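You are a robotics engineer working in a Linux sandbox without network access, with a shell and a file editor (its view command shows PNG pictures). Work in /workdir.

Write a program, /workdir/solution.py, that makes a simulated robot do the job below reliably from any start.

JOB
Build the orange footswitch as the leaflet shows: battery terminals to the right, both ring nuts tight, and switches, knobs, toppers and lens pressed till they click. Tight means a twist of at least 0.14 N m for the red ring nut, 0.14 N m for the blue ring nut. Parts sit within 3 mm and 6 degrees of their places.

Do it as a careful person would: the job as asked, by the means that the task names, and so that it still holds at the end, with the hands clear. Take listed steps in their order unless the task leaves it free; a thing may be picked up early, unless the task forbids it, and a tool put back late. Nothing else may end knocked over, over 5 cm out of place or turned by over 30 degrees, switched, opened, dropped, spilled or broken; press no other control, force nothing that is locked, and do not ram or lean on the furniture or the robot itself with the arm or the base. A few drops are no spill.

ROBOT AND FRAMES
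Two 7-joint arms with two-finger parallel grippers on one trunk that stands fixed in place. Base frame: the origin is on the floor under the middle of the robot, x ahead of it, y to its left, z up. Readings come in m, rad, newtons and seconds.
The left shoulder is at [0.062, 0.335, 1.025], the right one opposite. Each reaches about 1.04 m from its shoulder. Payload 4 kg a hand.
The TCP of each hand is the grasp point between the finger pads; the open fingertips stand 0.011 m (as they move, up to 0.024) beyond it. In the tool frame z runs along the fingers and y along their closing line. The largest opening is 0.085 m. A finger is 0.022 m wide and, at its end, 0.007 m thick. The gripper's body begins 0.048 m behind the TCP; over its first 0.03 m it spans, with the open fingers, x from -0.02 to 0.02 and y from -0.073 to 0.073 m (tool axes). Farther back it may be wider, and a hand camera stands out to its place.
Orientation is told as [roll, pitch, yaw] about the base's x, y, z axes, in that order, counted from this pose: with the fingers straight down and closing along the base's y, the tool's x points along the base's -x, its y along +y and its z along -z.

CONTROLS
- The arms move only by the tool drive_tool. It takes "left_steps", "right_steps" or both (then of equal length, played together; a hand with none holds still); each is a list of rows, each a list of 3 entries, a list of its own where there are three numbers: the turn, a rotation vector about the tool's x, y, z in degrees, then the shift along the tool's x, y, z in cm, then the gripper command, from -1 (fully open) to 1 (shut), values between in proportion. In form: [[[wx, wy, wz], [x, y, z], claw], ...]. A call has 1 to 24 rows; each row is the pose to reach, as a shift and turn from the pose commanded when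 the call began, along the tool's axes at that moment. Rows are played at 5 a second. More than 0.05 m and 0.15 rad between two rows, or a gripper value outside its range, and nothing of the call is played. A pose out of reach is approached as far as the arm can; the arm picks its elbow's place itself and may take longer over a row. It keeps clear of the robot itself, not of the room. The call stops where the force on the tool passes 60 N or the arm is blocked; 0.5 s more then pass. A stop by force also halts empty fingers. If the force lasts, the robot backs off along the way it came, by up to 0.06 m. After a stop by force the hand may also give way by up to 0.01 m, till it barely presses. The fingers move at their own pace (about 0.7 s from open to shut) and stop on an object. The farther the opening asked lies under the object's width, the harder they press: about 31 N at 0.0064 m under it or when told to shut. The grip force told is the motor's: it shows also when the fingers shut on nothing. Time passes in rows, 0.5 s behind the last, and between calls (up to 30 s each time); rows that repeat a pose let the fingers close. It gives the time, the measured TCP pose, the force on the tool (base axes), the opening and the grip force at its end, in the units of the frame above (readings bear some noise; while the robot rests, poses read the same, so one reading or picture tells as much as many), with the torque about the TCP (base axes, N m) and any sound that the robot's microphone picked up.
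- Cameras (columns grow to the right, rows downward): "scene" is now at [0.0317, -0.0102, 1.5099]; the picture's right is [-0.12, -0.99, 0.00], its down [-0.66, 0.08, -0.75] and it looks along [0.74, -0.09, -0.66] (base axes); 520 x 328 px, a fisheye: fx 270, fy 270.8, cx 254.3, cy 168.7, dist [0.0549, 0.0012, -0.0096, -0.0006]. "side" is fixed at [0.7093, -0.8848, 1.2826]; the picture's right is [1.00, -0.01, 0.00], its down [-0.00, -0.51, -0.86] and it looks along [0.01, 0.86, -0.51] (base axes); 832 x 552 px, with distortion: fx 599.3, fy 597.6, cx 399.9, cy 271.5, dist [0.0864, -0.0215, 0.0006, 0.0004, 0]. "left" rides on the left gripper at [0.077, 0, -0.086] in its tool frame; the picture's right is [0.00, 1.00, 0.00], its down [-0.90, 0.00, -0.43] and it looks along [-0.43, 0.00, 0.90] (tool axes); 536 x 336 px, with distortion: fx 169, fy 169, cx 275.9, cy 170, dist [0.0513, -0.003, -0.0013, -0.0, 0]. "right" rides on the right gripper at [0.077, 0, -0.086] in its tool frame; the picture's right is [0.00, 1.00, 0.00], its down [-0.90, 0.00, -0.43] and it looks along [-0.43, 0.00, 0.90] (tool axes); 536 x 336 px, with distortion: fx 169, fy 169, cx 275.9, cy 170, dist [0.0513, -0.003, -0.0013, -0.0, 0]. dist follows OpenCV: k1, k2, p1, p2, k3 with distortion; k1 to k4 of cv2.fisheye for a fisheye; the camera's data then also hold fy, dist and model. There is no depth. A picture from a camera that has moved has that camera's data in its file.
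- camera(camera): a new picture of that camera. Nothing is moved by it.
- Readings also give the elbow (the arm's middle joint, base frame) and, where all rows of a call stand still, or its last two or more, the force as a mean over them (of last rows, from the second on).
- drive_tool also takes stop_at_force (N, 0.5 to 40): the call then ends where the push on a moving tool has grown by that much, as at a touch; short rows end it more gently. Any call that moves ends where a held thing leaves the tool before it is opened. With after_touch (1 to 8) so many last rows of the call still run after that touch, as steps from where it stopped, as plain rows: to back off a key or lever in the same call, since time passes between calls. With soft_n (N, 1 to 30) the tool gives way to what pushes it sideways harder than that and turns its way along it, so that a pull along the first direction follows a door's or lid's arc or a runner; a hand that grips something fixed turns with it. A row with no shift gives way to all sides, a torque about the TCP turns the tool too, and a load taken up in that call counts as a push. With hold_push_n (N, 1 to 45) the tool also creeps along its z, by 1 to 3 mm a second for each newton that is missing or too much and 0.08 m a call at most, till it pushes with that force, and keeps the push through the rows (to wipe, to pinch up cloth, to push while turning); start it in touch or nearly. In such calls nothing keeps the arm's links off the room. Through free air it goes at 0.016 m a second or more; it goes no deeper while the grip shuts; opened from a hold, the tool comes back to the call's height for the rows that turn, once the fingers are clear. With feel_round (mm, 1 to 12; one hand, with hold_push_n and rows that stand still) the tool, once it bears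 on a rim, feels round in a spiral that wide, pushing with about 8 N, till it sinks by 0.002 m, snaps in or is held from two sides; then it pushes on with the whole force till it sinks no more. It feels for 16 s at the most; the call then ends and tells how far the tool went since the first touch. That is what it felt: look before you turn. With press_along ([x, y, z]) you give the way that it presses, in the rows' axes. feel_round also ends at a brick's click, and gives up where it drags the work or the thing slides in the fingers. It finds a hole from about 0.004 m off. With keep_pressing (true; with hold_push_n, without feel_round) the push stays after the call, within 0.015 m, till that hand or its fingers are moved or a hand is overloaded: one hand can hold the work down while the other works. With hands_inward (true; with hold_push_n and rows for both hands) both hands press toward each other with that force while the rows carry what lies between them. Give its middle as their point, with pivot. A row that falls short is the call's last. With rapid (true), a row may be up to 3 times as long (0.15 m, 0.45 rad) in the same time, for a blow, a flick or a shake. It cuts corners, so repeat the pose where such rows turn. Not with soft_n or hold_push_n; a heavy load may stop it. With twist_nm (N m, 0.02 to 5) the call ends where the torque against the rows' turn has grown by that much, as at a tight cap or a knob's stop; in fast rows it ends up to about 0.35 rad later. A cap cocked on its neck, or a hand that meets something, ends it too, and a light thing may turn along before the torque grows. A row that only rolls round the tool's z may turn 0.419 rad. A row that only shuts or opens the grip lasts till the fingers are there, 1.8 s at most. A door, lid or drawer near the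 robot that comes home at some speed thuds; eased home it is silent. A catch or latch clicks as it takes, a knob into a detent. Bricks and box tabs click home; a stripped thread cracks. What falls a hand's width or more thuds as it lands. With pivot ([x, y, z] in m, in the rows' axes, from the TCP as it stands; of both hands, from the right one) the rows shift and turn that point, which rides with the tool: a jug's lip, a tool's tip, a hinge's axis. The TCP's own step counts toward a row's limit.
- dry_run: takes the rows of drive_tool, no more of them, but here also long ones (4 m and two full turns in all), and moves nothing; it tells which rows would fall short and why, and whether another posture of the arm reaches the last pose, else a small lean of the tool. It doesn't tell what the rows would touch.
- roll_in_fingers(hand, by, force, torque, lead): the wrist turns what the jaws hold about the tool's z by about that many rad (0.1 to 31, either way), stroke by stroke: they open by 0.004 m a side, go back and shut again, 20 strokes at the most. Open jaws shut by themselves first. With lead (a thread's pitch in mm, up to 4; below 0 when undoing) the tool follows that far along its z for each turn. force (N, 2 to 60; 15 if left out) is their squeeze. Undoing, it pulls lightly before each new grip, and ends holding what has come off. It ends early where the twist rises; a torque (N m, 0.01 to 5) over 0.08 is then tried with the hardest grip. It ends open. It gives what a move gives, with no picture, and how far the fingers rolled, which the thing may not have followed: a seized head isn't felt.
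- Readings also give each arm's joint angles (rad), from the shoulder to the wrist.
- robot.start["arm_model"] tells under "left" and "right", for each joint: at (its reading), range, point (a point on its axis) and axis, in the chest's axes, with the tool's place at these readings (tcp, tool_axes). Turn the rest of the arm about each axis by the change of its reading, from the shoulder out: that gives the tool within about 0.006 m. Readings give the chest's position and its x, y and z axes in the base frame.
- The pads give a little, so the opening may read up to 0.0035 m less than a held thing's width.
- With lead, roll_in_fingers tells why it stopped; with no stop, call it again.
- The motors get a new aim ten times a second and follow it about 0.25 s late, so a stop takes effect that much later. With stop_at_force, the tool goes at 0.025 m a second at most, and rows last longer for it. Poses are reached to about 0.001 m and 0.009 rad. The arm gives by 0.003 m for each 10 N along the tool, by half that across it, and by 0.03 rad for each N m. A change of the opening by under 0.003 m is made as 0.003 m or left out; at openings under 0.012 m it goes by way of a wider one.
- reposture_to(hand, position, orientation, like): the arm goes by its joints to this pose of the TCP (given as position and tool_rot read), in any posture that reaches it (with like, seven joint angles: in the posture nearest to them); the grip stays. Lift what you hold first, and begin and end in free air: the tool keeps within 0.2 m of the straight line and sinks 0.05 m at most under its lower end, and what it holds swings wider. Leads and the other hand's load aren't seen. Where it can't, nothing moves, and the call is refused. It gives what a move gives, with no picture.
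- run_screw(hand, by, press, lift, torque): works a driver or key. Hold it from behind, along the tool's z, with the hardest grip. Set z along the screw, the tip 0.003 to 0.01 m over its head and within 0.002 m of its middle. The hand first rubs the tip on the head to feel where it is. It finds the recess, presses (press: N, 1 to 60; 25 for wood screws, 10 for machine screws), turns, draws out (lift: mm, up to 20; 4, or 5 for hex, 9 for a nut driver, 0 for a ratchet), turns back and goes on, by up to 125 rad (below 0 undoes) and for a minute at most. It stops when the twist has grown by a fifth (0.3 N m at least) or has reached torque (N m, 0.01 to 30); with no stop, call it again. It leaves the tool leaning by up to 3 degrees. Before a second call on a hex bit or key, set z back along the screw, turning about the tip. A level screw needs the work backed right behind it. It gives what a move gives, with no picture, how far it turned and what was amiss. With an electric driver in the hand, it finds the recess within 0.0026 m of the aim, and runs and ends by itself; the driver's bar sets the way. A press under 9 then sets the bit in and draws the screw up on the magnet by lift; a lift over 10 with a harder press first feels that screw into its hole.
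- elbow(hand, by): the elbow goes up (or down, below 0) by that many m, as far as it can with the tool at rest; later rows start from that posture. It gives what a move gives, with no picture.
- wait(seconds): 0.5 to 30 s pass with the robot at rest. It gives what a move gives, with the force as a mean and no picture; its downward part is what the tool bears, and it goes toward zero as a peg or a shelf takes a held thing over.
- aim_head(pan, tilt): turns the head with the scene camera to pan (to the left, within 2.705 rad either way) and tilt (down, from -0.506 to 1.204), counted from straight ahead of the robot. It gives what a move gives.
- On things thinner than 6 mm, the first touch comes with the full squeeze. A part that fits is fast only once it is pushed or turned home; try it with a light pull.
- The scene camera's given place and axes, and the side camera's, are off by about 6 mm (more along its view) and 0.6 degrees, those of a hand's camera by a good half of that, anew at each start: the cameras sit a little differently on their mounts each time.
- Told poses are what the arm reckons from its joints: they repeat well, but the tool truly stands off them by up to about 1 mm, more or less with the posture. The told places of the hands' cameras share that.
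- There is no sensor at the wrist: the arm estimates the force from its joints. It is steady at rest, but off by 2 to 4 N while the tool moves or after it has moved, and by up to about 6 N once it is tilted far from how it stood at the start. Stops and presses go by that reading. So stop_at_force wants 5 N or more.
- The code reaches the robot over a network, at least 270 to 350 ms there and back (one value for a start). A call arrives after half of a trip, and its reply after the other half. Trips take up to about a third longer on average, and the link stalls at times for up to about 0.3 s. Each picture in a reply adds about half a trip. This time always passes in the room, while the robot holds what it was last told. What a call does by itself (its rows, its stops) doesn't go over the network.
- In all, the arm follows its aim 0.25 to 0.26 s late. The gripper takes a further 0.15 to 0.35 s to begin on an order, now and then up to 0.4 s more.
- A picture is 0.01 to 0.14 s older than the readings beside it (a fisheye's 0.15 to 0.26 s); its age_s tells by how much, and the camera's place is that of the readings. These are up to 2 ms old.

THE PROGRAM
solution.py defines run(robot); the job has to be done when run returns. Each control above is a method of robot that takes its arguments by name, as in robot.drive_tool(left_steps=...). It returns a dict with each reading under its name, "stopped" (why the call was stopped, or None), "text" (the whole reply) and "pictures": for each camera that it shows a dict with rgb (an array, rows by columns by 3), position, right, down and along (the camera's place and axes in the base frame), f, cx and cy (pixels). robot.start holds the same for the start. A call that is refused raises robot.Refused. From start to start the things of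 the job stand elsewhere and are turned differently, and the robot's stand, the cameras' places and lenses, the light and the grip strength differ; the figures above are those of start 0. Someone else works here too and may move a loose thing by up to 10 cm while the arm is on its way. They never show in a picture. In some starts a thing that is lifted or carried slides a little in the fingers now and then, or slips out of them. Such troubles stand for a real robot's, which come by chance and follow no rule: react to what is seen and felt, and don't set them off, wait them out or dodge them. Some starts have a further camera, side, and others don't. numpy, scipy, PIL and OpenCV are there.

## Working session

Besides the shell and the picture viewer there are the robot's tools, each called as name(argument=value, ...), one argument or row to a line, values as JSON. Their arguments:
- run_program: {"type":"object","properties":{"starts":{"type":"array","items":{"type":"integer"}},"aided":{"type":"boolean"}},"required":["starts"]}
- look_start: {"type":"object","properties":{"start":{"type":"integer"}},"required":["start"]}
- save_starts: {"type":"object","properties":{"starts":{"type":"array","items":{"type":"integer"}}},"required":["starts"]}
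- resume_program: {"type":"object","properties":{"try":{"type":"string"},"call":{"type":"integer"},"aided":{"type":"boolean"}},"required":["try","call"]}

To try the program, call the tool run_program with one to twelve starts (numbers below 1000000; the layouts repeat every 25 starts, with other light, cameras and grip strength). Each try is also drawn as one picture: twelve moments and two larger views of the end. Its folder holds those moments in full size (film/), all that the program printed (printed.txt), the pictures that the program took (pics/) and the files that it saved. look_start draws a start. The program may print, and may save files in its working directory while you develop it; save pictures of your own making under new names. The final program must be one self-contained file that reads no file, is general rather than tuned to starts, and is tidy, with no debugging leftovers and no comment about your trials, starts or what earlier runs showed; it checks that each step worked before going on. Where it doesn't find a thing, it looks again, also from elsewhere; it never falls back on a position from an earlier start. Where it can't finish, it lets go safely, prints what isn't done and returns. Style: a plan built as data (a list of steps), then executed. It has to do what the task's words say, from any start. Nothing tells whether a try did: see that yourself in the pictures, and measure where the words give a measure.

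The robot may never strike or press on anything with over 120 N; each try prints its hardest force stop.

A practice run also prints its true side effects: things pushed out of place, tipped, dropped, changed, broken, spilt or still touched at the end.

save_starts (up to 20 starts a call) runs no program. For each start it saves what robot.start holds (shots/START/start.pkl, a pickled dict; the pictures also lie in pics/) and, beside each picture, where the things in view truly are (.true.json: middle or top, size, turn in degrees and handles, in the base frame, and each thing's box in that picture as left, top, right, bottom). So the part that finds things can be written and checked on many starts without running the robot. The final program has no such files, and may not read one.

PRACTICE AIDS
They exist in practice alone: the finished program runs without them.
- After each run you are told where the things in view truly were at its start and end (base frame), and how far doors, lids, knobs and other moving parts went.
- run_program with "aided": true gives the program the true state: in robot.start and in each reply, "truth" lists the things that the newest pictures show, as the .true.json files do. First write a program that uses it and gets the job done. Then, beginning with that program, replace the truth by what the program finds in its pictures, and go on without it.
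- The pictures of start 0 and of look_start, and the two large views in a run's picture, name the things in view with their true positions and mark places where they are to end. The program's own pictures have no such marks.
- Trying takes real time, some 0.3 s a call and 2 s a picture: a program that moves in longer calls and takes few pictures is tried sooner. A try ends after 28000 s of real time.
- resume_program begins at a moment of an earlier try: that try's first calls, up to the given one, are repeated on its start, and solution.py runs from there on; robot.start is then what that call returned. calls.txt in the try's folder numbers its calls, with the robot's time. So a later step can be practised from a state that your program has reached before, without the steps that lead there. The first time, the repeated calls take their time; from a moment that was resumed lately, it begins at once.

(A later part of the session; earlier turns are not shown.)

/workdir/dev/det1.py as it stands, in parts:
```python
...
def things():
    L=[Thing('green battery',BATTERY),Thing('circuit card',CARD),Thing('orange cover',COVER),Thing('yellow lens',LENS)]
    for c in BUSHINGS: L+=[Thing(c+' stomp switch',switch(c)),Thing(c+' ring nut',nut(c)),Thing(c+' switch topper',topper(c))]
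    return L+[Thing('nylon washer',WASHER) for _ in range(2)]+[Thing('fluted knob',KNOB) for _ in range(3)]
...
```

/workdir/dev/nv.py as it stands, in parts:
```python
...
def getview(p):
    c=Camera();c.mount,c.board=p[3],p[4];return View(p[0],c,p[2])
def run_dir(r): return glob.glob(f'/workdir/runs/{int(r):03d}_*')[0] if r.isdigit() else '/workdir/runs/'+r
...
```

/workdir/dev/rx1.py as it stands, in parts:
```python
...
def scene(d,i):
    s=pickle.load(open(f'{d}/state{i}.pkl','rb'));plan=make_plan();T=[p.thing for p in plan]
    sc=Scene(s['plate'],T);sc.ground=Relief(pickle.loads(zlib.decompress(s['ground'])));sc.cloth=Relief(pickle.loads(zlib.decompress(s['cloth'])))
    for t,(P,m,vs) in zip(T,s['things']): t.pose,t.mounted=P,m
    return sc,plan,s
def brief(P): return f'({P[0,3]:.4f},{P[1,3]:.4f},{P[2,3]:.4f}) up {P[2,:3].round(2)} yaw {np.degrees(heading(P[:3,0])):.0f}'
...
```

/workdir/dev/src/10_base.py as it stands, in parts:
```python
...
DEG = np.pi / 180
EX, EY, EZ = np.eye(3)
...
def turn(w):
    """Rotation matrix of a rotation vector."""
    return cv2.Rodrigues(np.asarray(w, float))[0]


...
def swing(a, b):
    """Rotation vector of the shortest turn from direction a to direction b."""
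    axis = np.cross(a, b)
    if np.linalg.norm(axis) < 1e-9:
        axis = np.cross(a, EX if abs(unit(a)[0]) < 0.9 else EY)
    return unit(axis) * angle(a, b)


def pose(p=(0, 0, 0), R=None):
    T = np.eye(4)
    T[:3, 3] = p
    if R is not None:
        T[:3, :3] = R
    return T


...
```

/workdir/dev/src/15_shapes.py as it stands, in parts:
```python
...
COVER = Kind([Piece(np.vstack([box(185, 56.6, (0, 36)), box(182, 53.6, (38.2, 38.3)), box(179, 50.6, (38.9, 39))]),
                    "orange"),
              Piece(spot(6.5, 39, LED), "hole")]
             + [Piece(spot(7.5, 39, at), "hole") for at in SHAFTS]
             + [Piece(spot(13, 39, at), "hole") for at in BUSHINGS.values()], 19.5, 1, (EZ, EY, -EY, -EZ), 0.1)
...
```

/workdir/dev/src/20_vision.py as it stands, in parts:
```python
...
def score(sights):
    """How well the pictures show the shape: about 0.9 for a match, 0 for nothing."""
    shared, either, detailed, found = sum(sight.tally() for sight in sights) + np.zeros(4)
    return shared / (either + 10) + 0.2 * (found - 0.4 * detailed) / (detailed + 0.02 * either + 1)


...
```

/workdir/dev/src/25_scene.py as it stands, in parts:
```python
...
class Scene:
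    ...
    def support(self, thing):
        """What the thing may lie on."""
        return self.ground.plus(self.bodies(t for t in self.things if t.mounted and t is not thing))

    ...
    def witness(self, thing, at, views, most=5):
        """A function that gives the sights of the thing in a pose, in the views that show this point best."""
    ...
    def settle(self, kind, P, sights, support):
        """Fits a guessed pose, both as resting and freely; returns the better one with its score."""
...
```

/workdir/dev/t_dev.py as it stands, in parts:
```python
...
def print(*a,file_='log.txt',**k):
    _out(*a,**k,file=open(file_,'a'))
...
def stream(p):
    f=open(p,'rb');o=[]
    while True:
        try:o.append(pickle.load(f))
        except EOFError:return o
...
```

```bash
cd /workdir/dev; cat src/80_builder.py src/90_main.py src/50_plan.py
```

```text
# ------------------------------------------------------------------ mounting the parts

ATTEMPTS = 8


class Builder(Porter):
    """Carries out the steps of the plan."""

    def bring(self, step):
        """Gets the part into a grip in which it can be mounted and returns that move, or None if the part
        turns out to have fallen onto its seat. A part that was mounted in vain is taken off first."""
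        thing, seat, arm = step.thing, step.seat(self.scene.plate), None
        for _ in range(8):
            loose, thing.mounted = not thing.mounted, False
            if loose:
                self.locate(thing, arm)
                if np.linalg.norm((thing.pose - seat)[:3, 3]) < 4 * MM and thing.kind.apart(thing.pose, seat) < ASKEW:
                    return None
            planner = Planner(self.scene, self.arms, step, self.shunned)
            move = planner.first_move(straight=loose)
            if move is None:
                self.drag(thing)
                raise Setback(f"no grip fits the {thing.name} where it lies")
            if move.place is not None and step.hides and not self.sits_right(step.hides):
                if not self.carry_out(step.hides):
                    raise Setback(f"the {step.hides.thing.name} under it is out of place")
                continue
            print("move", move.arm.hand, brief(move.pick, True), move.place is not None and brief(move.place, True))  #DBG
            arm = move.arm
            self.shunned.append(move.pick)
            if self.pick(thing, move, seen=loose):
                self.shunned.pop()
                arm.rise(0.015 + (0 if loose else step.entry))
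                if move.place is not None:
                    return move
                self.put_down(arm, *planner.stop_for(arm))
        raise Setback(f"the {thing.name} couldn't be got into a good grip")

    def insert(self, step, move):
        """Lowers the held part onto its seat, and gives it a firm push if it is one that clicks."""
        arm, load, T, clicks = move.arm, move.arm.load, move.place, step.action == "press"
        for _ in range(3):
            T = self.tool_for(load, step.seat(arm.plate), T)
            self.travel(arm, shifted(T, min(step.entry + 0.045, 0.09) * EZ))
            self.see_plate(arm, self.see_load(arm))
            T = self.tool_for(load, step.seat(arm.plate), T)
            above = shifted(T, (step.entry + 5 * MM) * EZ)
            if np.linalg.norm(arm.within_reach(above) - above) > MM or angle(T[:3, 2], move.place[:3, 2]) > ASKEW:
                break
            arm.go(above, settle=1)
            fingers = overlap(T[None], gripper_points(round(arm.width / MM)), self.scene.obstacles())[0]
            allowed = max(fingers, 0) + 4 * MM
            state = lambda tag: print(tag, ((inv(step.seat(arm.plate)) @ arm.tool @ load.held)[:3, 3] / MM).round(1), "allowed", round(allowed / MM, 1), np.round(arm.read("contact_force"), 1), self.link.clicked)  #DBG
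            state("above")  #DBG
            if arm.touch(T, 7, 8 * MM) > allowed:
                state("rim")  #DBG
                arm.feel_round(PUSH if clicks else 10)
            state("touch")  #DBG
            if clicks and self.link.clicked:
                return
            if arm.tool[2, 3] - T[2, 3] < allowed:
                if clicks:
                    arm.push()
                    state("push")  #DBG
                return
            arm.rise(above[2, 3] - arm.aim[2, 3])
        self.shunned += [load.origin, move.place]
        raise Setback(f"the {step.thing.name} doesn't go onto its seat")

    def place(self, step):
        """Puts the part on its seat and lets go of it."""
        move = self.bring(step)
        if move:
            self.insert(step, move)
            self.let_go(move.arm)
        step.thing.pose, step.thing.mounted = step.seat(self.scene.plate), True

    def arm_for(self, step):
        """The arm at work, if it reaches the part's seat with its fingers straight down; else the nearer one."""
        T = pose(step.seat(self.scene.plate)[:3, 3] + 0.04 * EZ, tool_axes(np.pi))
        return min(self.arms, key=lambda arm: (not arm.reaches(T), arm.parked, np.linalg.norm(T[:3, 3] - arm.shoulder)))

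    def sits_right(self, step):
        """Whether pictures, from a second side if need be, show the part on its seat."""
        thing, arm, views = step.thing, min(self.arms, key=lambda arm: arm.parked), []
        for _ in range(2):
            views.append(self.view_point(arm, thing.pose[:3, 3], views))
            if thing.kind is not COVER:
                self.see_plate(arm, views[-1])
            seat = step.seat(arm.plate)
            sights = self.scene.witness(thing, seat[:3, 3], views)
            x, _ = fit(lambda x: sights(nudged(seat, x)), [4 * MM] * 3 + [0.07] * 3, (6, 4, 3, 2), 30)
            there, best = score(sights(seat)), score(sights(nudged(seat, x)))
            print("mounted", round(there, 2), round(best, 2), (x[:3] / MM).round(1), np.degrees(x[3:]).round(1)); [NOTE("mounted", q.view, thing, nudged(seat, x), q.free) for q in sights(seat)]; TRUE(thing, seat)  #DBG
            near = np.linalg.norm(x[:3]) < 3 * MM and thing.kind.apart(seat, nudged(seat, x)) < 6 * DEG
            if max(there, best) > max(0.4, score(sights(seat @ spun(np.pi))) - 0.05) and (near or there > best - 0.08):
                return True
        return False

    def press_on_top(self, step):
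        """Presses on the part with shut fingers."""
        arm, top = self.arm_for(step), step.thing.kind.corners[:, 2].max()
        T = self.fingertips_at(arm, apply(step.seat(arm.plate), top * EZ), np.pi - arm.side * np.pi / 2, 0)
        self.travel(arm, shifted(T, 0.015 * EZ), 0)
        arm.touch(T, 7, 4 * MM)
        print("thumb", round((arm.tool - T)[2, 3] / MM, 1))  #DBG
        arm.push()
        print("thumb", round((arm.tool - T)[2, 3] / MM, 1), self.link.clicked)  #DBG
        arm.rise(0.015)

    def tighten(self, step):
        """Turns a ring nut down. Returns whether it is tight: the twist has risen, and it is at the thread's end."""
        arm, height, gap, twisted = self.arm_for(step), 2 * step.thing.kind.middle, np.inf, False
        yaw = np.pi + heading(step.thing.pose[:3, 3] - arm.shoulder) + 1.0

        def tool_at(z, opening):
            foot = apply(arm.plate, step.place - THREAD * EZ)
            return self.fingertips_at(arm, foot + z * EZ, yaw, opening)

        self.travel(arm, shifted(tool_at(height, 0.015), 0.025 * EZ), 0.034)
        self.see_plate(arm, arm.look())
        for _ in range(6):
            top, before = tool_at(height, 0.015), gap
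            arm.go(shifted(top, (min(gap, THREAD + 5 * MM) + 5 * MM) * EZ), 0.015, settle=3)
            gap = arm.touch(top, 6, 4 * MM, 1.5 * MM)
            arm.rise(5 * MM)
            print("nut", round(gap / MM, 1), twisted); TRUE(step.thing, step.thing.pose)  #DBG
            if twisted and gap < 2.5 * MM:
                return True
            if gap > THREAD + 5 * MM or not twisted and gap > max(before - MM, 2.5 * MM):
                break
            way = np.clip(gap + MM, 2 * MM, 4.5 * MM)
            arm.grip(0.034)
            arm.touch(tool_at(max(gap, way) + 1.5 * MM, 0.024), 10)
            if twisted:
                arm.turn_nut(-np.pi)
                arm.grip(0.034)
            twisted = arm.turn_nut(2 * np.pi * way / PITCH)
            arm.grip(0.034)
            arm.rise(height + 5 * MM)
        return False

    def lay(self, step):
        if not (step.thing.mounted and self.sits_right(step)):
            self.place(step)
            if not self.sits_right(step):
                raise Setback(f"the {step.thing.name} doesn't sit right")

    def press(self, step):
        if not self.link.clicked:
            self.place(step)
        for _ in range(2):
            if not self.link.clicked:
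                self.press_on_top(step)
        if not self.link.clicked:
            raise Setback(f"the {step.thing.name} hasn't clicked")
        step.thing.pose, step.thing.mounted = step.seat(self.scene.plate), True

    def screw(self, step):
        if not step.thing.mounted:
            self.lay(step)
        if not self.tighten(step):
            self.place(step)
            raise Setback(f"the {step.thing.name} didn't run down its thread")
        step.thing.pose = shifted(step.seat(self.scene.plate), -THREAD * EZ)

    def carry_out(self, step):
        """Does a step, with a new look at everything after each setback. Returns whether it is done."""
        self.link.clicked, self.shunned = False, []
        while step.setbacks < ATTEMPTS:
            try:
                if self.scene is None:
                    self.get_ready()
                elif step.setbacks:
                    self.free_hands()
                    self.survey()
                self.scene.mirages = []
                getattr(self, step.action)(step)
                return True
            except Exception as setback:
                step.setbacks += 1
                print(f"Setback with the {step.thing.name}: {setback}")
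                isinstance(setback, Setback) or print(traceback.format_exc())  #DBG
        return False

    def withdraw(self):
        """Lets go safely and takes the hands clear of the work."""
        for _ in range(3):
            try:
                self.free_hands()
                for arm in self.arms if self.scene else ():
                    self.park(arm)
                return
            except Exception as setback:
                print(f"Setback while withdrawing: {setback}")


def run(robot):
    plan = make_plan()
    builder = Builder(robot, [step.thing for step in plan])
    while plan and builder.carry_out(plan[0]):
        plan.pop(0)
    builder.withdraw()
    if plan:
        print("Not done:", ", ".join(f"{step.action} the {step.thing.name}" for step in plan))
    else:
        print("The footswitch is built.")


# ------------------------------------------------------------------ the plan

class Step:
    """A step of the leaflet: the `action` ("lay", "press" or "screw") that mounts a part.

    `place` is where the part's foot ends, in mm in the plate's frame, and `entry` how much higher it
    first meets its seat. `hides` is the earlier step whose part lies loose under this one.
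    """

    def __init__(self, action, name, handling, place, entry, hides=None):
        self.action, self.thing, self.handling = action, Thing(name, handling.kind), handling
        self.place, self.entry, self.hides = np.array(place) * MM, entry * MM, hides
        self.setbacks = 0

    def seat(self, plate):
        return plate @ pose(self.place + self.thing.kind.middle * EZ)


def make_plan():
    battery = Handling(BATTERY, [(EY, 26), (EX, 49), (EZ, 17)], 4, slack=7)
    switches = {colour: Handling(switch(colour), [(EY, 20)], 7) for colour in BUSHINGS}
    card = Handling(CARD, [(EY, 44)], -5)
    cover = Handling(COVER, [(EY, 57)], 12, (0, 7, 14, 22, 32, 42, 52))
    washer = Handling(WASHER, [(EY, 27)], -6.5, (0, 7, 14), slack=9)
    nuts = {colour: Handling(nut(colour), [(EY, 24)], 1.5) for colour in BUSHINGS}
    knob = Handling(KNOB, [(EY, 19)], 4)
    toppers = {colour: Handling(topper(colour), [(EY, 22)], 3) for colour in BUSHINGS}
    lens = Handling(LENS, [(EY, 12)], 2.5, drop=5)
    lay_battery = Step("lay", "battery", battery, (0, 0, 3.5), 10)
    lay_card = Step("lay", "card", card, (0, 0, 24), 8, hides=lay_battery)
    return [
        lay_battery,
        *[Step("press", f"{c} switch", switches[c], (*at, 16.5), 6) for c, at in BUSHINGS.items()],
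        lay_card,
        Step("lay", "cover", cover, (0, 0, 3.5), 64, hides=lay_card),
        *[Step("lay", "washer", washer, (*at, 43), 24) for at in BUSHINGS.values()],
        *[Step("screw", f"{c} ring nut", nuts[c], (*at, 52), 15) for c, at in BUSHINGS.items()],
        *[Step("press", "knob", knob, (*at, 44), 13) for at in SHAFTS],
        *[Step("press", f"{c} topper", toppers[c], (*at, 58), 9) for c, at in BUSHINGS.items()],
        Step("press", "lens", lens, (*LED, 43), 9),
    ]
```

```bash
cd /workdir/dev; cat src/10_base.py; cat rx1.py; cat ed.py; ls /workdir | head -50; ls -d /workdir/*/028* 2>/dev/null | head -20
```

```text
"""Builds the orange footswitch with two arms and their hand cameras.

make_plan() lists the leaflet's steps and Builder carries them out. For each part it fits a model to
close pictures, plans a grip (by way of the board if the part has to be turned or handed on), mounts
the part, and checks the result: by sight if it is laid, by its click if it is pressed, and by twist and
height if it is screwed down.
"""
import collections
import functools
import itertools
import re

import cv2
import numpy as np
from scipy.optimize import linear_sum_assignment, linprog
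from scipy.spatial import ConvexHull
from scipy.spatial.transform import Rotation

# ------------------------------------------------------------------ geometry

MM = 0.001
DEG = np.pi / 180
EX, EY, EZ = np.eye(3)
HANDS = ("left", "right")


def first(pair):
    return pair[0]


def unit(v):
    return np.asarray(v, float) / (np.linalg.norm(v, axis=-1, keepdims=True) + 1e-12)


def turn(w):
    """Rotation matrix of a rotation vector."""
    return cv2.Rodrigues(np.asarray(w, float))[0]


def turn_of(R):
    return Rotation.from_matrix(R).as_rotvec()


def angle(a, b):
    return float(np.arccos(np.clip(unit(a) @ unit(b), -1, 1)))


def wrap(a, period=2 * np.pi):
    return (a + period / 2) % period - period / 2


def swing(a, b):
    """Rotation vector of the shortest turn from direction a to direction b."""
    axis = np.cross(a, b)
    if np.linalg.norm(axis) < 1e-9:
        axis = np.cross(a, EX if abs(unit(a)[0]) < 0.9 else EY)
    return unit(axis) * angle(a, b)


def pose(p=(0, 0, 0), R=None):
    T = np.eye(4)
    T[:3, 3] = p
    if R is not None:
        T[:3, :3] = R
    return T


def inv(T):
    return pose(-T[:3, :3].T @ T[:3, 3], T[:3, :3].T)


def apply(T, X):
    return np.asarray(X) @ T[:3, :3].T + T[:3, 3]


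def shifted(T, d):
    return pose(T[:3, 3] + d, T[:3, :3])


def nudged(T, x):
    """T shifted by x[:3] and turned about its own origin by x[3:6], both in the outer frame."""
    return pose(T[:3, 3] + x[:3], turn(x[3:6]) @ T[:3, :3])


def spun(a):
    return pose(R=turn(a * EZ))


def heading(v):
    return float(np.arctan2(v[1], v[0]))


def box(x, y, z):
    """Corners of a box; each side is a length or a (from, to) pair, in mm."""
    spans = [s if np.ndim(s) else (-s / 2, s / 2) for s in (x, y, z)]
    return np.array(list(itertools.product(*spans)), float) * MM


def barrel(*rings, at=(0, 0), sides=24):
    """Corners of a body of revolution about z; each ring is (diameter, height), in mm."""
    a = np.arange(sides) * 2 * np.pi / sides
    return np.vstack([np.c_[at[0] + d / 2 * np.cos(a), at[1] + d / 2 * np.sin(a), np.full(sides, z)]
                      for d, z in rings]) * MM


def skin(corners, spacing):
    """Points on the surface of a convex body, about `spacing` apart."""
    points = [corners]
    for a, b, c in corners[ConvexHull(corners).simplices]:
        n = int(np.ceil(np.linalg.norm([b - a, c - a, c - b], axis=1).max() / spacing * 1.5))
        u, v = np.array([(i, j) for i in range(n + 1) for j in range(n + 1 - i)]).T[..., None] / n
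        points.append(a + u * (b - a) + v * (c - a))
    points = np.vstack(points)
    return points[np.unique(np.round(points / spacing), axis=0, return_index=True)[1]]
from nv import *
import vt,zlib
def scene(d,i):
    s=pickle.load(open(f'{d}/state{i}.pkl','rb'));plan=make_plan();T=[p.thing for p in plan]
    sc=Scene(s['plate'],T);sc.ground=Relief(pickle.loads(zlib.decompress(s['ground'])));sc.cloth=Relief(pickle.loads(zlib.decompress(s['cloth'])))
    for t,(P,m,vs) in zip(T,s['things']): t.pose,t.mounted=P,m
    return sc,plan,s
def brief(P): return f'({P[0,3]:.4f},{P[1,3]:.4f},{P[2,3]:.4f}) up {P[2,:3].round(2)} yaw {np.degrees(heading(P[:3,0])):.0f}'
if __name__=='__main__':
  for r,i,vs,at in [('018_start110',0,(15,16),(.8166,.2411,.7657)),('018_start110',0,(20,21),(.621,.062,.7657)),('018_start108',4,(56,57),(.9015,.0562,.775)),('018_start108',4,(61,62),(.598,-.009,.776))]:
    d=run_dir(r);P=stream(d+'/views.pkl');sc,plan,s=scene(d,i);t=sc.things[i];t0=time.time()
    v,Q=sc.best_pose(t,np.array(at),[getview(P[n]) for n in vs],sc.support(t));print(r,round(v,2),brief(Q),round(time.time()-t0,1))
def sub(p,*pairs):
    p='/workdir/dev/'+p;s=open(p).read()
    for a,b in zip(pairs[::2],pairs[1::2]):
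        assert s.count(a)==1,(p,a,s.count(a)); s=s.replace(a,b)
    open(p,'w').write(s)
dev
pics
runs
shots
solution.py
start0
/workdir/runs/028_start22
/workdir/runs/028_start8012
/workdir/runs/028_start8013
/workdir/runs/028_start8014
/workdir/runs/028_start8015
/workdir/runs/028_start8016
/workdir/runs/028_start8017
/workdir/runs/028_start8019
/workdir/runs/028_start8020
/workdir/runs/028_start8021
/workdir/runs/028_start8022
/workdir/runs/028_start8024
```

```bash
cd /workdir/dev; cat src/30_arm.py
```

```text
# ------------------------------------------------------------------ the arms

FINGERS_DOWN = np.diag([-1.0, 1.0, -1.0])
UPPER_ARM, FOREARM, WRIST_TO_TCP = 0.4208, 0.3144, 0.3095
WORK_REACH, TRAVEL_REACH = 0.728, 0.733
# The room to the left of the plate: how far off the wall is, and the nearest corner of the shelf on it.
WALL, SHELF = 0.74, np.array([0.22, 0.51, 1.33])
# The push that makes a part click (N).
PUSH = 37
# The ring nuts: their thread's pitch and length, and the twist they get (N m), safely over the 0.14 asked for.
PITCH, THREAD, TWIST = 1 * MM, 6.5 * MM, 0.25


def tool_axes(yaw):
    """Axes of a tool with its fingers down; at a yaw of zero its camera is on the robot's side."""
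    return turn(yaw * EZ) @ FINGERS_DOWN


def approach(T):
    """The way out for open fingers: upward, but along the pads."""
    return unit(EZ - T[2, 1] * T[:3, 1])


def between(start, goal, step, turns=0):
    """Tool poses on the straight way from start to goal, with so many full turns added to its roll."""
    lean, shift = swing(start[:3, 2], goal[:3, 2]), goal[:3, 3] - start[:3, 3]
    roll = heading((turn(lean) @ start[:3, :3]).T @ goal[:3, 0]) + 2 * np.pi * turns
    count = int(np.ceil(max(np.linalg.norm(shift) / step, np.hypot(np.linalg.norm(lean), roll) / 0.14, 1)))
    return [pose(start[:3, 3] + f * shift, turn(f * lean) @ start[:3, :3] @ turn(f * roll * EZ))
            for f in np.arange(1, count + 1) / count]


class Setback(Exception):
    """Something didn't go as planned; the step may be tried again."""


class Link:
    """The robot, its latest readings, and whether the last telling sound was that of a part clicking home."""

    def __init__(self, robot):
        self.robot, self.readings, self.clicked = robot, dict(robot.start), False

    def call(self, control, **arguments):
        try:
            reply = getattr(self.robot, control)(**arguments)
        except self.robot.Refused as refusal:
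            raise Setback(f"a call was refused: {refusal}") from refusal
        self.readings.update(reply)
        for sound in re.findall("click|snap|pop", " ".join(re.findall("heard:.*", reply["text"]))):
            self.clicked = sound != "pop"
        return reply


class Load:
    """A thing in the fingers: its pose in the tool frame, its width when it sits square between the pads,
    and the tool's pose where it was taken. `sag` is the room that it gets in case it swings down in the grip."""

    def __init__(self, thing, held, width, origin):
        self.thing, self.held, self.width, self.origin = thing, held, width, origin
        self.sag = 0.5 * max(thing.kind.radius - 0.02, 0)


class Arm:
    """One arm. Its poses are those that its camera's data imply, which the readings miss by `bias`.

    `aim` is the pose last commanded, and `plate` is where this arm sees the plate.
    """

    def __init__(self, link, hand):
        self.link, self.hand, self.side = link, hand, 1 if hand == "left" else -1
        self.camera, self.plate = Camera(), pose([0.7, 0, BENCH_HEIGHT])
        self.shoulder = np.array(link.readings["chest position"]) + [0.060, 0.330 * self.side, 0]
        self.bias = np.zeros(3)
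        self.aim, self.opening, self.load, self.parked = self.tool, self.width, None, False

    def read(self, name):
        return self.link.readings[f"{self.hand}_{name}"]

    @property
    def tool(self):
        R = Rotation.from_euler("xyz", self.read("tool_rot")).as_matrix() @ FINGERS_DOWN
        return pose(self.read("position") + self.bias, R)

    @property
    def width(self):
        return float(self.read("width"))

    @property
    def roll(self):
        """The last joint's angle, growing with the tool's yaw."""
        return -self.side * self.read("joint angles")[6]

    def posture(self, T):
        """For tool poses T and a raised elbow: the elbow, the wrist, and the last joint's angle."""
        wrist = T[..., :3, 3] - WRIST_TO_TCP * T[..., :3, 2]
        far = np.linalg.norm(wrist - self.shoulder, axis=-1, keepdims=True)
        out = (wrist - self.shoulder) / far
        cos = np.clip((UPPER_ARM ** 2 + far ** 2 - FOREARM ** 2) / (2 * UPPER_ARM * far), -1, 1)
        elbow = self.shoulder + UPPER_ARM * (cos * out + np.sqrt(1 - cos ** 2) * unit(EZ - out * out[..., 2:]))
        forearm = wrist - elbow
        return elbow, wrist, np.arctan2((forearm * T[..., :3, 1]).sum(-1), (forearm * T[..., :3, 0]).sum(-1))

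    def reaches(self, T, reach=WORK_REACH):
        """Whether the arm can work at these poses, clear of its limits, the room and the other arm."""
        elbow, wrist, roll = self.posture(T)
        far, forearm, z = np.linalg.norm(wrist - self.shoulder, axis=-1), unit(wrist - elbow), T[..., :3, 2]
        straight = (forearm * z).sum(-1)
        folded = (unit(np.cross(np.cross(elbow - self.shoulder, forearm), forearm)) * z).sum(-1)
        to_shelf = np.linalg.norm(np.maximum((elbow - SHELF - self.plate[1, 3] * EY) * [1, -1, -1], 0), axis=-1)
        aside = wrist[..., 1] - self.plate[1, 3]
        return ((far < reach) & (far > 0.42) & (straight < 0.92) & (straight > -0.3) & (folded > -0.1)
                & (abs(roll) < 2.65) & (to_shelf > 0.13) & (aside < WALL - 0.13) & (self.side * aside > -0.2))

    def within_reach(self, T, reach=TRAVEL_REACH):
        """T, drawn toward the shoulder as far as needed."""
        span = T[:3, 3] - WRIST_TO_TCP * T[:3, 2] - self.shoulder
        level = np.hypot(*span[:2])
        excess = level - np.sqrt(max(reach ** 2 - span[2] ** 2, 0.04))
        return shifted(T, -max(excess, 0) / level * span * [1, 1, 0])

    def route(self, start, goal, step):
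        """Poses from the present posture to the goal, rolling the way round that the last joint allows."""
        path = between(start, goal, step)
        joint = np.unwrap(self.posture(np.array([start] + path))[2])
        end = joint[-1] + 2 * np.pi * np.round((self.roll - joint[0]) / (2 * np.pi))
        if abs(end) < np.pi or abs(joint[-1] - joint[0]) < 0.3:
            return path
        return between(start, goal, step, np.sign(end))

    def play(self, path, opening=None, late=0, **options):
        """Plays the poses as rows, with a new opening `late` rows on. Returns why the arm stopped early, or None."""
        for done in range(0, len(path), 22):
            rows, back = [], inv(self.aim)
            for n, T in enumerate(path[done:done + 22], done):
                if opening is not None and n >= late:
                    self.opening = opening
                step, claw = back @ T, float(np.clip(1 - 2 * self.opening / 0.0853, -1, 1))
                rows.append([(turn_of(step[:3, :3]) / DEG).tolist(), (100 * step[:3, 3]).tolist(), claw])
            reply = self.link.call("drive_tool", **{f"{self.hand}_steps": rows}, **options)
            stopped = reply["stopped"] or "".join(re.findall("out of reach.*", reply["text"]))
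            self.aim = self.on_line(self.aim, T) if "row's line" in stopped else self.tool if stopped else T
            if self.load and (self.width < self.load.width - 4 * MM or "left the tool" in stopped):
                raise Setback(f"the {self.load.thing.name} slipped in the fingers")
            if stopped:
                return stopped
        return None

    def on_line(self, start, goal):
        """The pose on the straight way from start to goal that the tool has got to."""
        way = unit(goal[:3, 3] - start[:3, 3])
        return shifted(start, way * (way @ (self.tool - start)[:3, 3]))

    def move(self, path, opening=None, settle=0, late=0):
        """Moves through free air, and learns from where the tool ends how it follows its aim."""
        before, path = self.aim, [self.within_reach(T) for T in path]
        stopped = self.play(path + [path[-1]] * settle, opening, late)
        if stopped:
            raise Setback(f"the {self.hand} arm was stopped: {stopped}")
        miss = np.r_[self.tool[:3, 3] - self.aim[:3, 3], turn_of(self.tool[:3, :3] @ self.aim[:3, :3].T)]
        turned = np.linalg.norm(turn_of(before[:3, :3] @ self.aim[:3, :3].T)) > 2 * DEG
        trust = [0.4 if np.linalg.norm(miss[:3]) < 1.5 * MM else 0.9] * 3
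        trust += [0.9 if np.linalg.norm(miss[3:]) > 0.014 else 0.3 * turned] * 3
        self.aim = nudged(self.aim, miss * trust)

    def sweep(self, path, opening, late):
        """A long move. Turning a leaning tool makes the elbow wander, so it is brought back up on the way."""
        done, wander = 0, 0.0
        self.raise_elbow()
        for n, (a, b) in enumerate(zip(path, path[1:-1]), 1):
            wander += np.linalg.norm(turn_of(a[:3, :3].T @ b[:3, :3])) * np.hypot(*b[:2, 2])
            if wander > 0.5:
                self.move(path[done:n + 1], opening, late=late - done)
                self.raise_elbow()
                done, wander = n, 0.0
        self.move(path[done:], opening, settle=2, late=late - done)
        self.raise_elbow()

    def go(self, goal, opening=None, settle=0, step=0.045):
        self.move(self.route(self.aim, goal, step), opening, settle)

    def rise(self, distance):
        """Goes up slowly, along the pads, and gives up if something holds the hand back."""
        goal = self.within_reach(shifted(self.aim, distance * approach(self.aim)))
        if self.play(between(self.aim, goal, 5 * MM), stop_at_force=20):
            raise Setback(f"the {self.hand} hand is held back")

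    def touch(self, goal, force, beyond=0.0, step=2.5 * MM):
        """Moves to the goal, and `beyond` under it, till it pushes with this force. Ends without a push,
        and returns how far the tool stays over the goal. An early stop counts only if it happens again."""
        for _ in range(2):
            stopped = self.play(between(self.aim, shifted(goal, -beyond * EZ), step), stop_at_force=force)
            if not stopped or self.tool[2, 3] - goal[2, 3] < 4 * MM:
                break
        if not stopped and self.tool[2, 3] - self.aim[2, 3] > 2 * MM:
            self.play([shifted(self.aim, (self.tool[2, 3] - self.aim[2, 3] - MM) * EZ)] * 2)
        return self.tool[2, 3] - goal[2, 3]

    def push(self):
        self.touch(self.aim, PUSH, 0.016, 1.5 * MM)

    def feel_round(self, force):
        """Pushes down while feeling round for a way in."""
        self.play([self.aim] * 8, hold_push_n=force, feel_round=3, press_along=(-self.aim[2, :3]).tolist())

    def turn_nut(self, by):
        """Rolls a nut along its thread, till it is tight at most. Returns whether the twist got that high."""
        reply = self.link.call("roll_in_fingers", hand=self.hand, by=by, force=15, torque=TWIST,
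                               lead=float(np.sign(by)) * PITCH / MM)
        self.aim = self.tool
        return "torque asked for" in (reply["stopped"] or "")

    def grip(self, opening):
        self.play([self.aim], opening)
        return self.width

    def raise_elbow(self):
        """Brings the elbow back up where it has wandered sideways."""
        if np.linalg.norm(self.posture(self.tool)[0] - self.read("elbow")) > 0.05:
            goal = self.aim
            self.link.call("elbow", hand=self.hand, by=0.2)
            self.aim = self.tool
            self.go(goal)

    def look(self):
        view = View(self.link.call("camera", camera=self.hand)["pictures"][self.hand], self.camera, self.width)
        miss = view.tool[:3, 3] - self.tool[:3, 3]
        self.bias = self.bias + 0.7 * miss
        self.aim = shifted(self.aim, 0.7 * miss)
        return view

    def camera_over(self, point, yaw, height):
        """The tool pose that has the camera this high over the point."""
        R = tool_axes(yaw)
        return self.within_reach(pose(point + height * EZ - R @ MOUNT[:3, 3], R), WORK_REACH)
```

```bash
cd /workdir/dev; cp -r src old/src_v5; grep -n "examine blue switch" -A3 ../runs/028_start8021/log.txt | head -70; ls ../runs/028_start8021 | head -40; sed -n 1,60p nv.py
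```

```text
80:examine blue switch 2 0.93 (0.5710,0.3196,0.7680) up [1. 0. 0.] yaw -177
81-   TRUE blue stomp switch [2.8 0.3 1. ] tilt 90 90.0 yaw 7.0 -177.4 [0.757, 0.778]
82-plan cost 1.9 21.4 False
83-move left (0.584,0.320,0.786) 183/-30/0 False
--
85:examine blue switch 2 0.96 (0.5712,0.3194,0.7680) up [1. 0. 0.] yaw -176
86-   TRUE blue stomp switch [2.9 0.4 1. ] tilt 90 90.0 yaw 7.0 -176.2 [0.757, 0.778]
87-plan cost 0.4 31.1 False
88-move left (0.571,0.319,0.784) 184/0/0 False
--
94:examine blue switch 2 0.82 (0.5973,0.0332,0.7680) up [1. 0. 0.] yaw -89
95-   TRUE blue stomp switch [ 0.1 30.9  1. ] tilt 90 90.0 yaw -90.0 -89.2 [0.757, 0.778]
96-plan cost 0.1 28.5 False
97-move left (0.597,0.033,0.784) 271/0/0 False
--
124:examine blue switch 2 0.93 (0.6012,0.0256,0.7680) up [1. 0. 0.] yaw 115
125-   TRUE blue stomp switch [ 0.4 -1.8  1. ] tilt 90 90.0 yaw -62.0 115.1 [0.757, 0.778]
126-plan cost 1.8 18.8 False
127-move right (0.607,0.014,0.786) 115/-30/0 False
--
133:examine blue switch 2 0.63 (0.5975,-0.0107,0.7680) up [-0.  0.  1.] yaw 1
134-   TRUE blue stomp switch [-0.5  0.3  0.8] tilt 0 0.0 yaw -89.0 1.0 [0.757, 0.807]
135:examine blue switch 3 0.68 (0.5972,-0.0105,0.7680) up [-0.  0.  1.] yaw 1
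136-   TRUE blue stomp switch [-0.8  0.5  0.8] tilt 0 0.0 yaw -89.0 1.0 [0.757, 0.807]
137-plan cost 0.2 0.4 True
138-move right (0.597,-0.010,0.789) 181/0/0 (0.696,-0.119,0.805) 90/0/0
calls.txt
film
film.png
log.txt
notes.pkl
pics
printed.txt
replies.txt
solution.py
state0.pkl
state1.pkl
state10.pkl
state11.pkl
state12.pkl
state13.pkl
state14.pkl
state15.pkl
state2.pkl
state3.pkl
state4.pkl
state5.pkl
state6.pkl
state7.pkl
state8.pkl
state9.pkl
views.pkl
from vt import *
from PIL import Image
def stream(p):
    f=open(p,'rb');o=[]
    while True:
        try:o.append(pickle.load(f))
        except EOFError:return o
KINDS={s.thing.name:s.thing.kind for s in make_plan()};KINDS['plate']=PLATE;KINDS['lid']=LID
def getview(p):
    c=Camera();c.mount,c.board=p[3],p[4];return View(p[0],c,p[2])
def run_dir(r): return glob.glob(f'/workdir/runs/{int(r):03d}_*')[0] if r.isdigit() else '/workdir/runs/'+r
if __name__=='__main__':
    d=run_dir(sys.argv[1]);P=stream(d+'/views.pkl')
    if sys.argv[2]=='v':   # raw views
        ims=[cv2.putText(P[int(n)][0]['rgb'].copy(),n,(3,14),0,.5,(255,255,0),1) for n in sys.argv[3:]]
        if len(ims)==1: ims=[cv2.resize(ims[0],None,fx=2,fy=2,interpolation=cv2.INTER_CUBIC)];w=1
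        else: w=2
    elif sys.argv[2]=='c':   # crops about the fingers
        ims=[cv2.putText(cv2.resize(P[int(n)][0]['rgb'][120:290,191:361],(400,400),interpolation=cv2.INTER_CUBIC),n,(3,14),0,.5,(255,255,0),1) for n in sys.argv[3:]];w=3
    else:
        ims=[];w=5
        for tag,n,name,T,free in stream(d+'/notes.pkl'):
            if sys.argv[2] not in(tag,'all') or (sys.argv[3:] and not any(a in name or a==str(n) for a in sys.argv[3:])): continue
            v=getview(P[n]);free=np.unpackbits(free)[:v.free.size].reshape(v.free.shape)>0
            ims.append(tile(Sight(v,KINDS[name],inv(v.camera.mount)@T if tag=='held' else inv(v.eye)@T,free),240,txt=f'{n} {tag} {name}'))
    w=min(w,len(ims));ims+=[ims[0]*0]*(-len(ims)%w)
    Image.fromarray(np.vstack([np.hstack(ims[i:i+w]) for i in range(0,len(ims),w)])).save('/workdir/dev/a.png')
```

```bash
cd /workdir/dev; cat src/15_shapes.py
```

```text
# ------------------------------------------------------------------ the shapes of things (mm)

class Piece:
    """A convex piece of a thing. It has a colour, or is known by its fine detail ("busy"), or is neither."""

    def __init__(self, corners, colour=None, bore=0):
        self.corners, self.colour, self.bore = corners, colour, bore


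class Kind:
    """A rigid shape, upright as it goes into the footswitch, with its origin `middle` over its foot.

    It looks the same after each of `spins` turns about its z. `rests` are the ways it can lie, each
    given by the direction in it that then points up. It counts as upright unless
    another rest scores better by `steady`. Some things are supplied on a `stand`.
    """

    def __init__(self, pieces, middle=0.0, spins=1, rests=(EZ,), steady=0.02, stand=()):
        self.middle, self.spins, self.steady = middle * MM, spins, steady
        self.rests = [unit(up) for up in rests]
        self.stand = [corners - self.middle * EZ for corners in stand]
        self.pieces = [Piece(p.corners - self.middle * EZ, p.colour, p.bore) for p in pieces]
        self.colour = pieces[0].colour
        self.corners = np.vstack([p.corners for p in self.pieces])
        self.radius = np.linalg.norm(self.corners, axis=1).max()
        self.bores = [[barrel((p.bore, z / MM)) for z in (p.corners[:, 2].min(), p.corners[:, 2].max())]
                      if p.bore else [] for p in self.pieces]

    def skin(self):
        return np.vstack([skin(p.corners, max(2 * MM, self.radius / 25)) for p in self.pieces])

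    def apart(self, P, Q):
        """The angle between two poses of the shape, leaving out the turns that make no difference."""
        M = P[:3, :3].T @ Q[:3, :3]
        spin = np.arctan2(M[1, 0] - M[0, 1], M[0, 0] + M[1, 1])
        return np.hypot(angle(M[:, 2], EZ), wrap(spin, 2 * np.pi / self.spins))

    def lowest(self, R):
        return (self.corners @ R[2]).min()


def leaning(degrees):
    return np.array([np.sin(degrees * DEG), 0, np.cos(degrees * DEG)])


def spot(diameter, z, at=(0, 0)):
    return barrel((diameter, z), (diameter, z + 0.05), at=at, sides=12)


def switch(colour):
    return Kind([Piece(box(20.5, 20.5, (0, 18.5)), colour), Piece(box(20.5, 20.5, (18.5, 20.5))),
                 Piece(barrel((11.5, 20.5), (11.5, 35), sides=12), "busy"),
                 Piece(barrel((9, 35), (9, 50), sides=12), "busy")], 10.25, 4, (EZ, EX))


def nut(colour):
    return Kind([Piece(barrel((23.7, 0), (23.7, 8)), colour, bore=12)], 4, 24, (EZ, EX))


def topper(colour):
    return Kind([Piece(barrel((21.6, 8), (21.6, 10.5), (20, 11.5)), colour), Piece(barrel((20, 0), (20, 8)), colour),
                 Piece(spot(11, -0.05), "recess")], 6, 24, (EZ, -EZ, leaning(80)))


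SHAFTS = [(-28, 8), (0, 8), (28, 8)]
BUSHINGS = {"red": (-68, 0), "blue": (68, 0)}
LED = (0, -14)

BATTERY = Kind([Piece(np.vstack([box((-24.3, 21.4), 26, (1, 15)), box((-23, 20.5), 23.5, (0, 16.4))]), "green"),
                Piece(box((9.3, 21.4), 25.6, (16.4, 16.45)), "cap"), Piece(box((21.4, 24.5), 19, (5, 12)))],
               8.5, 1, (EZ, -EZ, EY, -EY, EX))
CARD = Kind([Piece(box(86, 44, (0, 1.6)), "green"), Piece(barrel((5.5, 1.6), (5.5, 27), at=LED, sides=8))]
            + [Piece(barrel((16, 1.6), (16, 13), at=at, sides=12), "busy") for at in SHAFTS]
            + [Piece(barrel((6, 13), (6, 32), at=at, sides=8)) for at in SHAFTS], 0.8,
            stand=[box((x - 4, x + 4), 57, (-8, 0)) for x in (-20, 20)])
COVER = Kind([Piece(np.vstack([box(185, 56.6, (0, 36)), box(182, 53.6, (38.2, 38.3)), box(179, 50.6, (38.9, 39))]),
                    "orange"),
              Piece(spot(6.5, 39, LED), "hole")]
             + [Piece(spot(7.5, 39, at), "hole") for at in SHAFTS]
             + [Piece(spot(13, 39, at), "hole") for at in BUSHINGS.values()], 19.5, 1, (EZ, EY, -EY, -EZ), 0.1)
LID = Kind(COVER.pieces[:1])
WASHER = Kind([Piece(barrel((27, 0), (27, 2)), "white", bore=13)], 1, 24, stand=[box(8, 32, (-8, 0))])
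KNOB = Kind([Piece(barrel((19, 0), (19, 16), (17, 18)), "dark"), Piece(barrel((13.4, 18), (13.4, 18.05)), "cap")],
            9, 24, (EZ, -EZ, EX))
LENS = Kind([Piece(barrel((11.8, 0), (12.6, 9), (11, 11), (7, 12.4), (2, 13)), "yellow")],
            6.3, 24, (EZ, EX, leaning(117)))
PLATE = Kind([Piece(box((x - 14, x + 14), 28, (4, 21)), colour) for colour, (x, _) in BUSHINGS.items()])

# Fixed things around the plate, in its frame: x to the right, y away from the robot, z over the board.
TABLE_DROP, STAND_HEIGHT = 12 * MM, 8 * MM
BOARD = box((-405, 400), (-148, 132), (-12, 0))
FIXTURES = ([box(206, 72, (0, 3))] + [piece.corners for piece in PLATE.pieces]
            + [box(sorted((76 * side, 115 * side)), 96, (0, 9)) for side in (1, -1)]
            + [box(sorted((12 * side, 27 * side)), 33, (0, 13)) for side in (1, -1)]
            + [barrel((8, 0), (8, 31 if y < 0 else 24), at=(x, y), sides=8) for x in (-36, 36) for y in (-14.5, 14.5)])
```

```bash
cd /workdir/dev; sed -n 86,124p ../runs/028_start8021/log.txt; cat > t8021.py <<'E'
from rx1 import *
d=run_dir('028_start8021');P=stream(d+'/views.pkl');sc,plan,s=scene(d,2);t=sc.things[2]
print(t.name,[(q.name,brief(q.pose)) for q in sc.things if q.kind is COVER])
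views=[getview(P[n]) for n in (46,47)];sup=sc.support(t)
R=turn(swing(EX,EZ))
for at in [(.5973,.0332),(.5973,.0023),(.5973,.018)]:
  for yaw in (0,90,180,270):
    Q=pose([*at,.768],turn(yaw*DEG*EZ)@R);si=sc.witness(t,Q[:3,3],views)
    v,W=sc.settle(t.kind,Q,si,sup);print(at,yaw,round(score(si(Q)),2),round(v,2),brief(W),W[:3,2].round(2))
E
python3 t8021.py
```

```text
   TRUE blue stomp switch [2.9 0.4 1. ] tilt 90 90.0 yaw 7.0 -176.2 [0.757, 0.778]
plan cost 0.4 31.1 False
move left (0.571,0.319,0.784) 184/0/0 False
hover 0.98 (0.5712,0.3194,0.7680) up [1. 0. 0.] yaw -176 [0. 0. 0.]
grip 21.2 [-0.1  0.  -0. ] [0.  0.2 0. ]
stop (0.597,0.029,0.784) 90/0/0
in hand 0.98 0.95 [ 0.2 -0.  -0.9] [ 0.  -2.7 -0. ] 21.2 [1.35]
   truth blue stomp switch [-0.  -2.6  1.3] tilt 90 92.8 yaw -98.0 -86.8
examine blue switch 2 0.82 (0.5973,0.0332,0.7680) up [1. 0. 0.] yaw -89
   TRUE blue stomp switch [ 0.1 30.9  1. ] tilt 90 90.0 yaw -90.0 -89.2 [0.757, 0.778]
plan cost 0.1 28.5 False
move left (0.597,0.033,0.784) 271/0/0 False
hover 0.94 (0.5974,0.0332,0.7680) up [1. 0. 0.] yaw -89 [0. 0. 0.]
grip 20.9 [ 0.  -0.  -0.2] [0.  0.5 0. ]
stop (0.597,0.029,0.785) 90/0/0
in hand 0.54 0.48 [-0.5 -0.  -1.8] [-0.  0.  0.] 20.9 [0.7]
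   truth blue stomp switch [ -0.4 -31.7   2.8] tilt 90 90.0 yaw -85.0 -21.8
Setback with the blue switch: something is in the way of putting the blue switch down
  call 215 n: row 20 (row 20: joint 7 at its end (1 is at the shoulder); short by 0.0 m and 0.052 rad) []
  call 220 n: row 1 (row 1: joint 7 at its end (1 is at the shoulder); short by 0.02 m and 0.0 rad) []
Setback with the blue switch: the left arm was stopped: out of reach, approached as far as the arm can: row 1 (row 1: joint 7 at its end (1 is at the shoulder); short by 0.02 m and 0.0 rad)
  call 223 n: row 1 (row 1: joint 7 at its end (1 is at the shoulder); short by 0.028 m and 0.0 rad) []
Setback with the blue switch: the left arm was stopped: out of reach, approached as far as the arm can: row 1 (row 1: joint 7 at its end (1 is at the shoulder); short by 0.028 m and 0.0 rad)
  call 226 n: row 1 (row 1: joint 7 at its end (1 is at the shoulder); short by 0.016 m and 0.0 rad) []
Setback with the blue switch: the left arm was stopped: out of reach, approached as far as the arm can: row 1 (row 1: joint 7 at its end (1 is at the shoulder); short by 0.016 m and 0.0 rad)
  survey blue switch (0.6010,0.0251,0.7680) up [1. 0. 0.] yaw 116
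  survey card (0.6814,0.1591,0.7666) up [-0.  0.  1.] yaw -90
  survey cover (0.5886,0.1500,0.7773) up [ 0. -0.  1.] yaw -93
  survey washer (0.7858,-0.2396,0.7668) up [-0.  0.  1.] yaw -4
  survey washer (0.7855,-0.3197,0.7668) up [-0.  0.  1.] yaw -3
  survey red ring nut (0.7226,-0.1860,0.7618) up [-0.  0.  1.] yaw 0
  survey blue ring nut (0.7178,-0.2788,0.7618) up [-0.  0.  1.] yaw 5
  survey knob (0.7726,-0.4132,0.7668) up [-0.  0.  1.] yaw 3
  survey knob (0.5905,-0.4190,0.7668) up [-0.  0.  1.] yaw -3
  survey knob (0.6735,-0.4066,0.7668) up [-0.  0.  1.] yaw -3
  survey red topper (0.6235,-0.2458,0.7638) up [-0.  0.  1.] yaw -1
  survey blue topper (0.5463,-0.2718,0.7599) up [ 0.07 -0.05  1.  ] yaw -9
  survey lens (0.5692,-0.3684,0.7641) up [-0.  0.  1.] yaw 2
examine blue switch 2 0.93 (0.6012,0.0256,0.7680) up [1. 0. 0.] yaw 115
blue switch [('cover', '(0.5889,0.1496,0.7773) up [ 0. -0.  1.] yaw -93')]
(0.5973, 0.0332) 0 0.61 0.64 (0.5954,0.0376,0.7770) up [ 0.99 -0.05  0.11] yaw 25 [-0.99  0.01  0.11]
(0.5973, 0.0332) 90 0.71 0.84 (0.5974,0.0289,0.7680) up [1. 0. 0.] yaw 90 [ 0.01 -1.    0.  ]
(0.5973, 0.0332) 180 0.61 0.64 (0.5994,0.0375,0.7770) up [0.99 0.04 0.1 ] yaw 159 [0.99 0.01 0.1 ]
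(0.5973, 0.0332) 270 0.84 0.84 (0.5973,0.0332,0.7680) up [1. 0. 0.] yaw -89 [-0.01  1.    0.  ]
(0.5973, 0.0023) 0 -0.02 0.42 (0.5953,0.0245,0.7770) up [0.99 0.09 0.1 ] yaw -43 [-0.99 -0.    0.1 ]
(0.5973, 0.0023) 90 0.0 0.52 (0.5975,0.0202,0.7680) up [1. 0. 0.] yaw 90 [ 0.01 -1.    0.  ]
(0.5973, 0.0023) 180 -0.01 0.43 (0.5993,0.0246,0.7766) up [ 0.99 -0.04  0.1 ] yaw -159 [ 1.  -0.   0.1]
(0.5973, 0.0023) 270 -0.01 -0.01 (0.5973,0.0023,0.7680) up [1. 0. 0.] yaw -90 [0. 1. 0.]
(0.5973, 0.018) 0 0.29 0.42 (0.5953,0.0246,0.7770) up [0.99 0.1  0.1 ] yaw -43 [-0.99 -0.    0.1 ]
(0.5973, 0.018) 90 0.43 0.53 (0.5975,0.0202,0.7680) up [1. 0. 0.] yaw 91 [ 0.01 -1.    0.  ]
(0.5973, 0.018) 180 0.28 0.43 (0.5993,0.0246,0.7765) up [ 0.99 -0.05  0.1 ] yaw -154 [ 1.   -0.01  0.1 ]
(0.5973, 0.018) 270 0.12 0.11 (0.5969,0.0180,0.7680) up [1. 0. 0.] yaw -95 [0.09 1.   0.  ]
```

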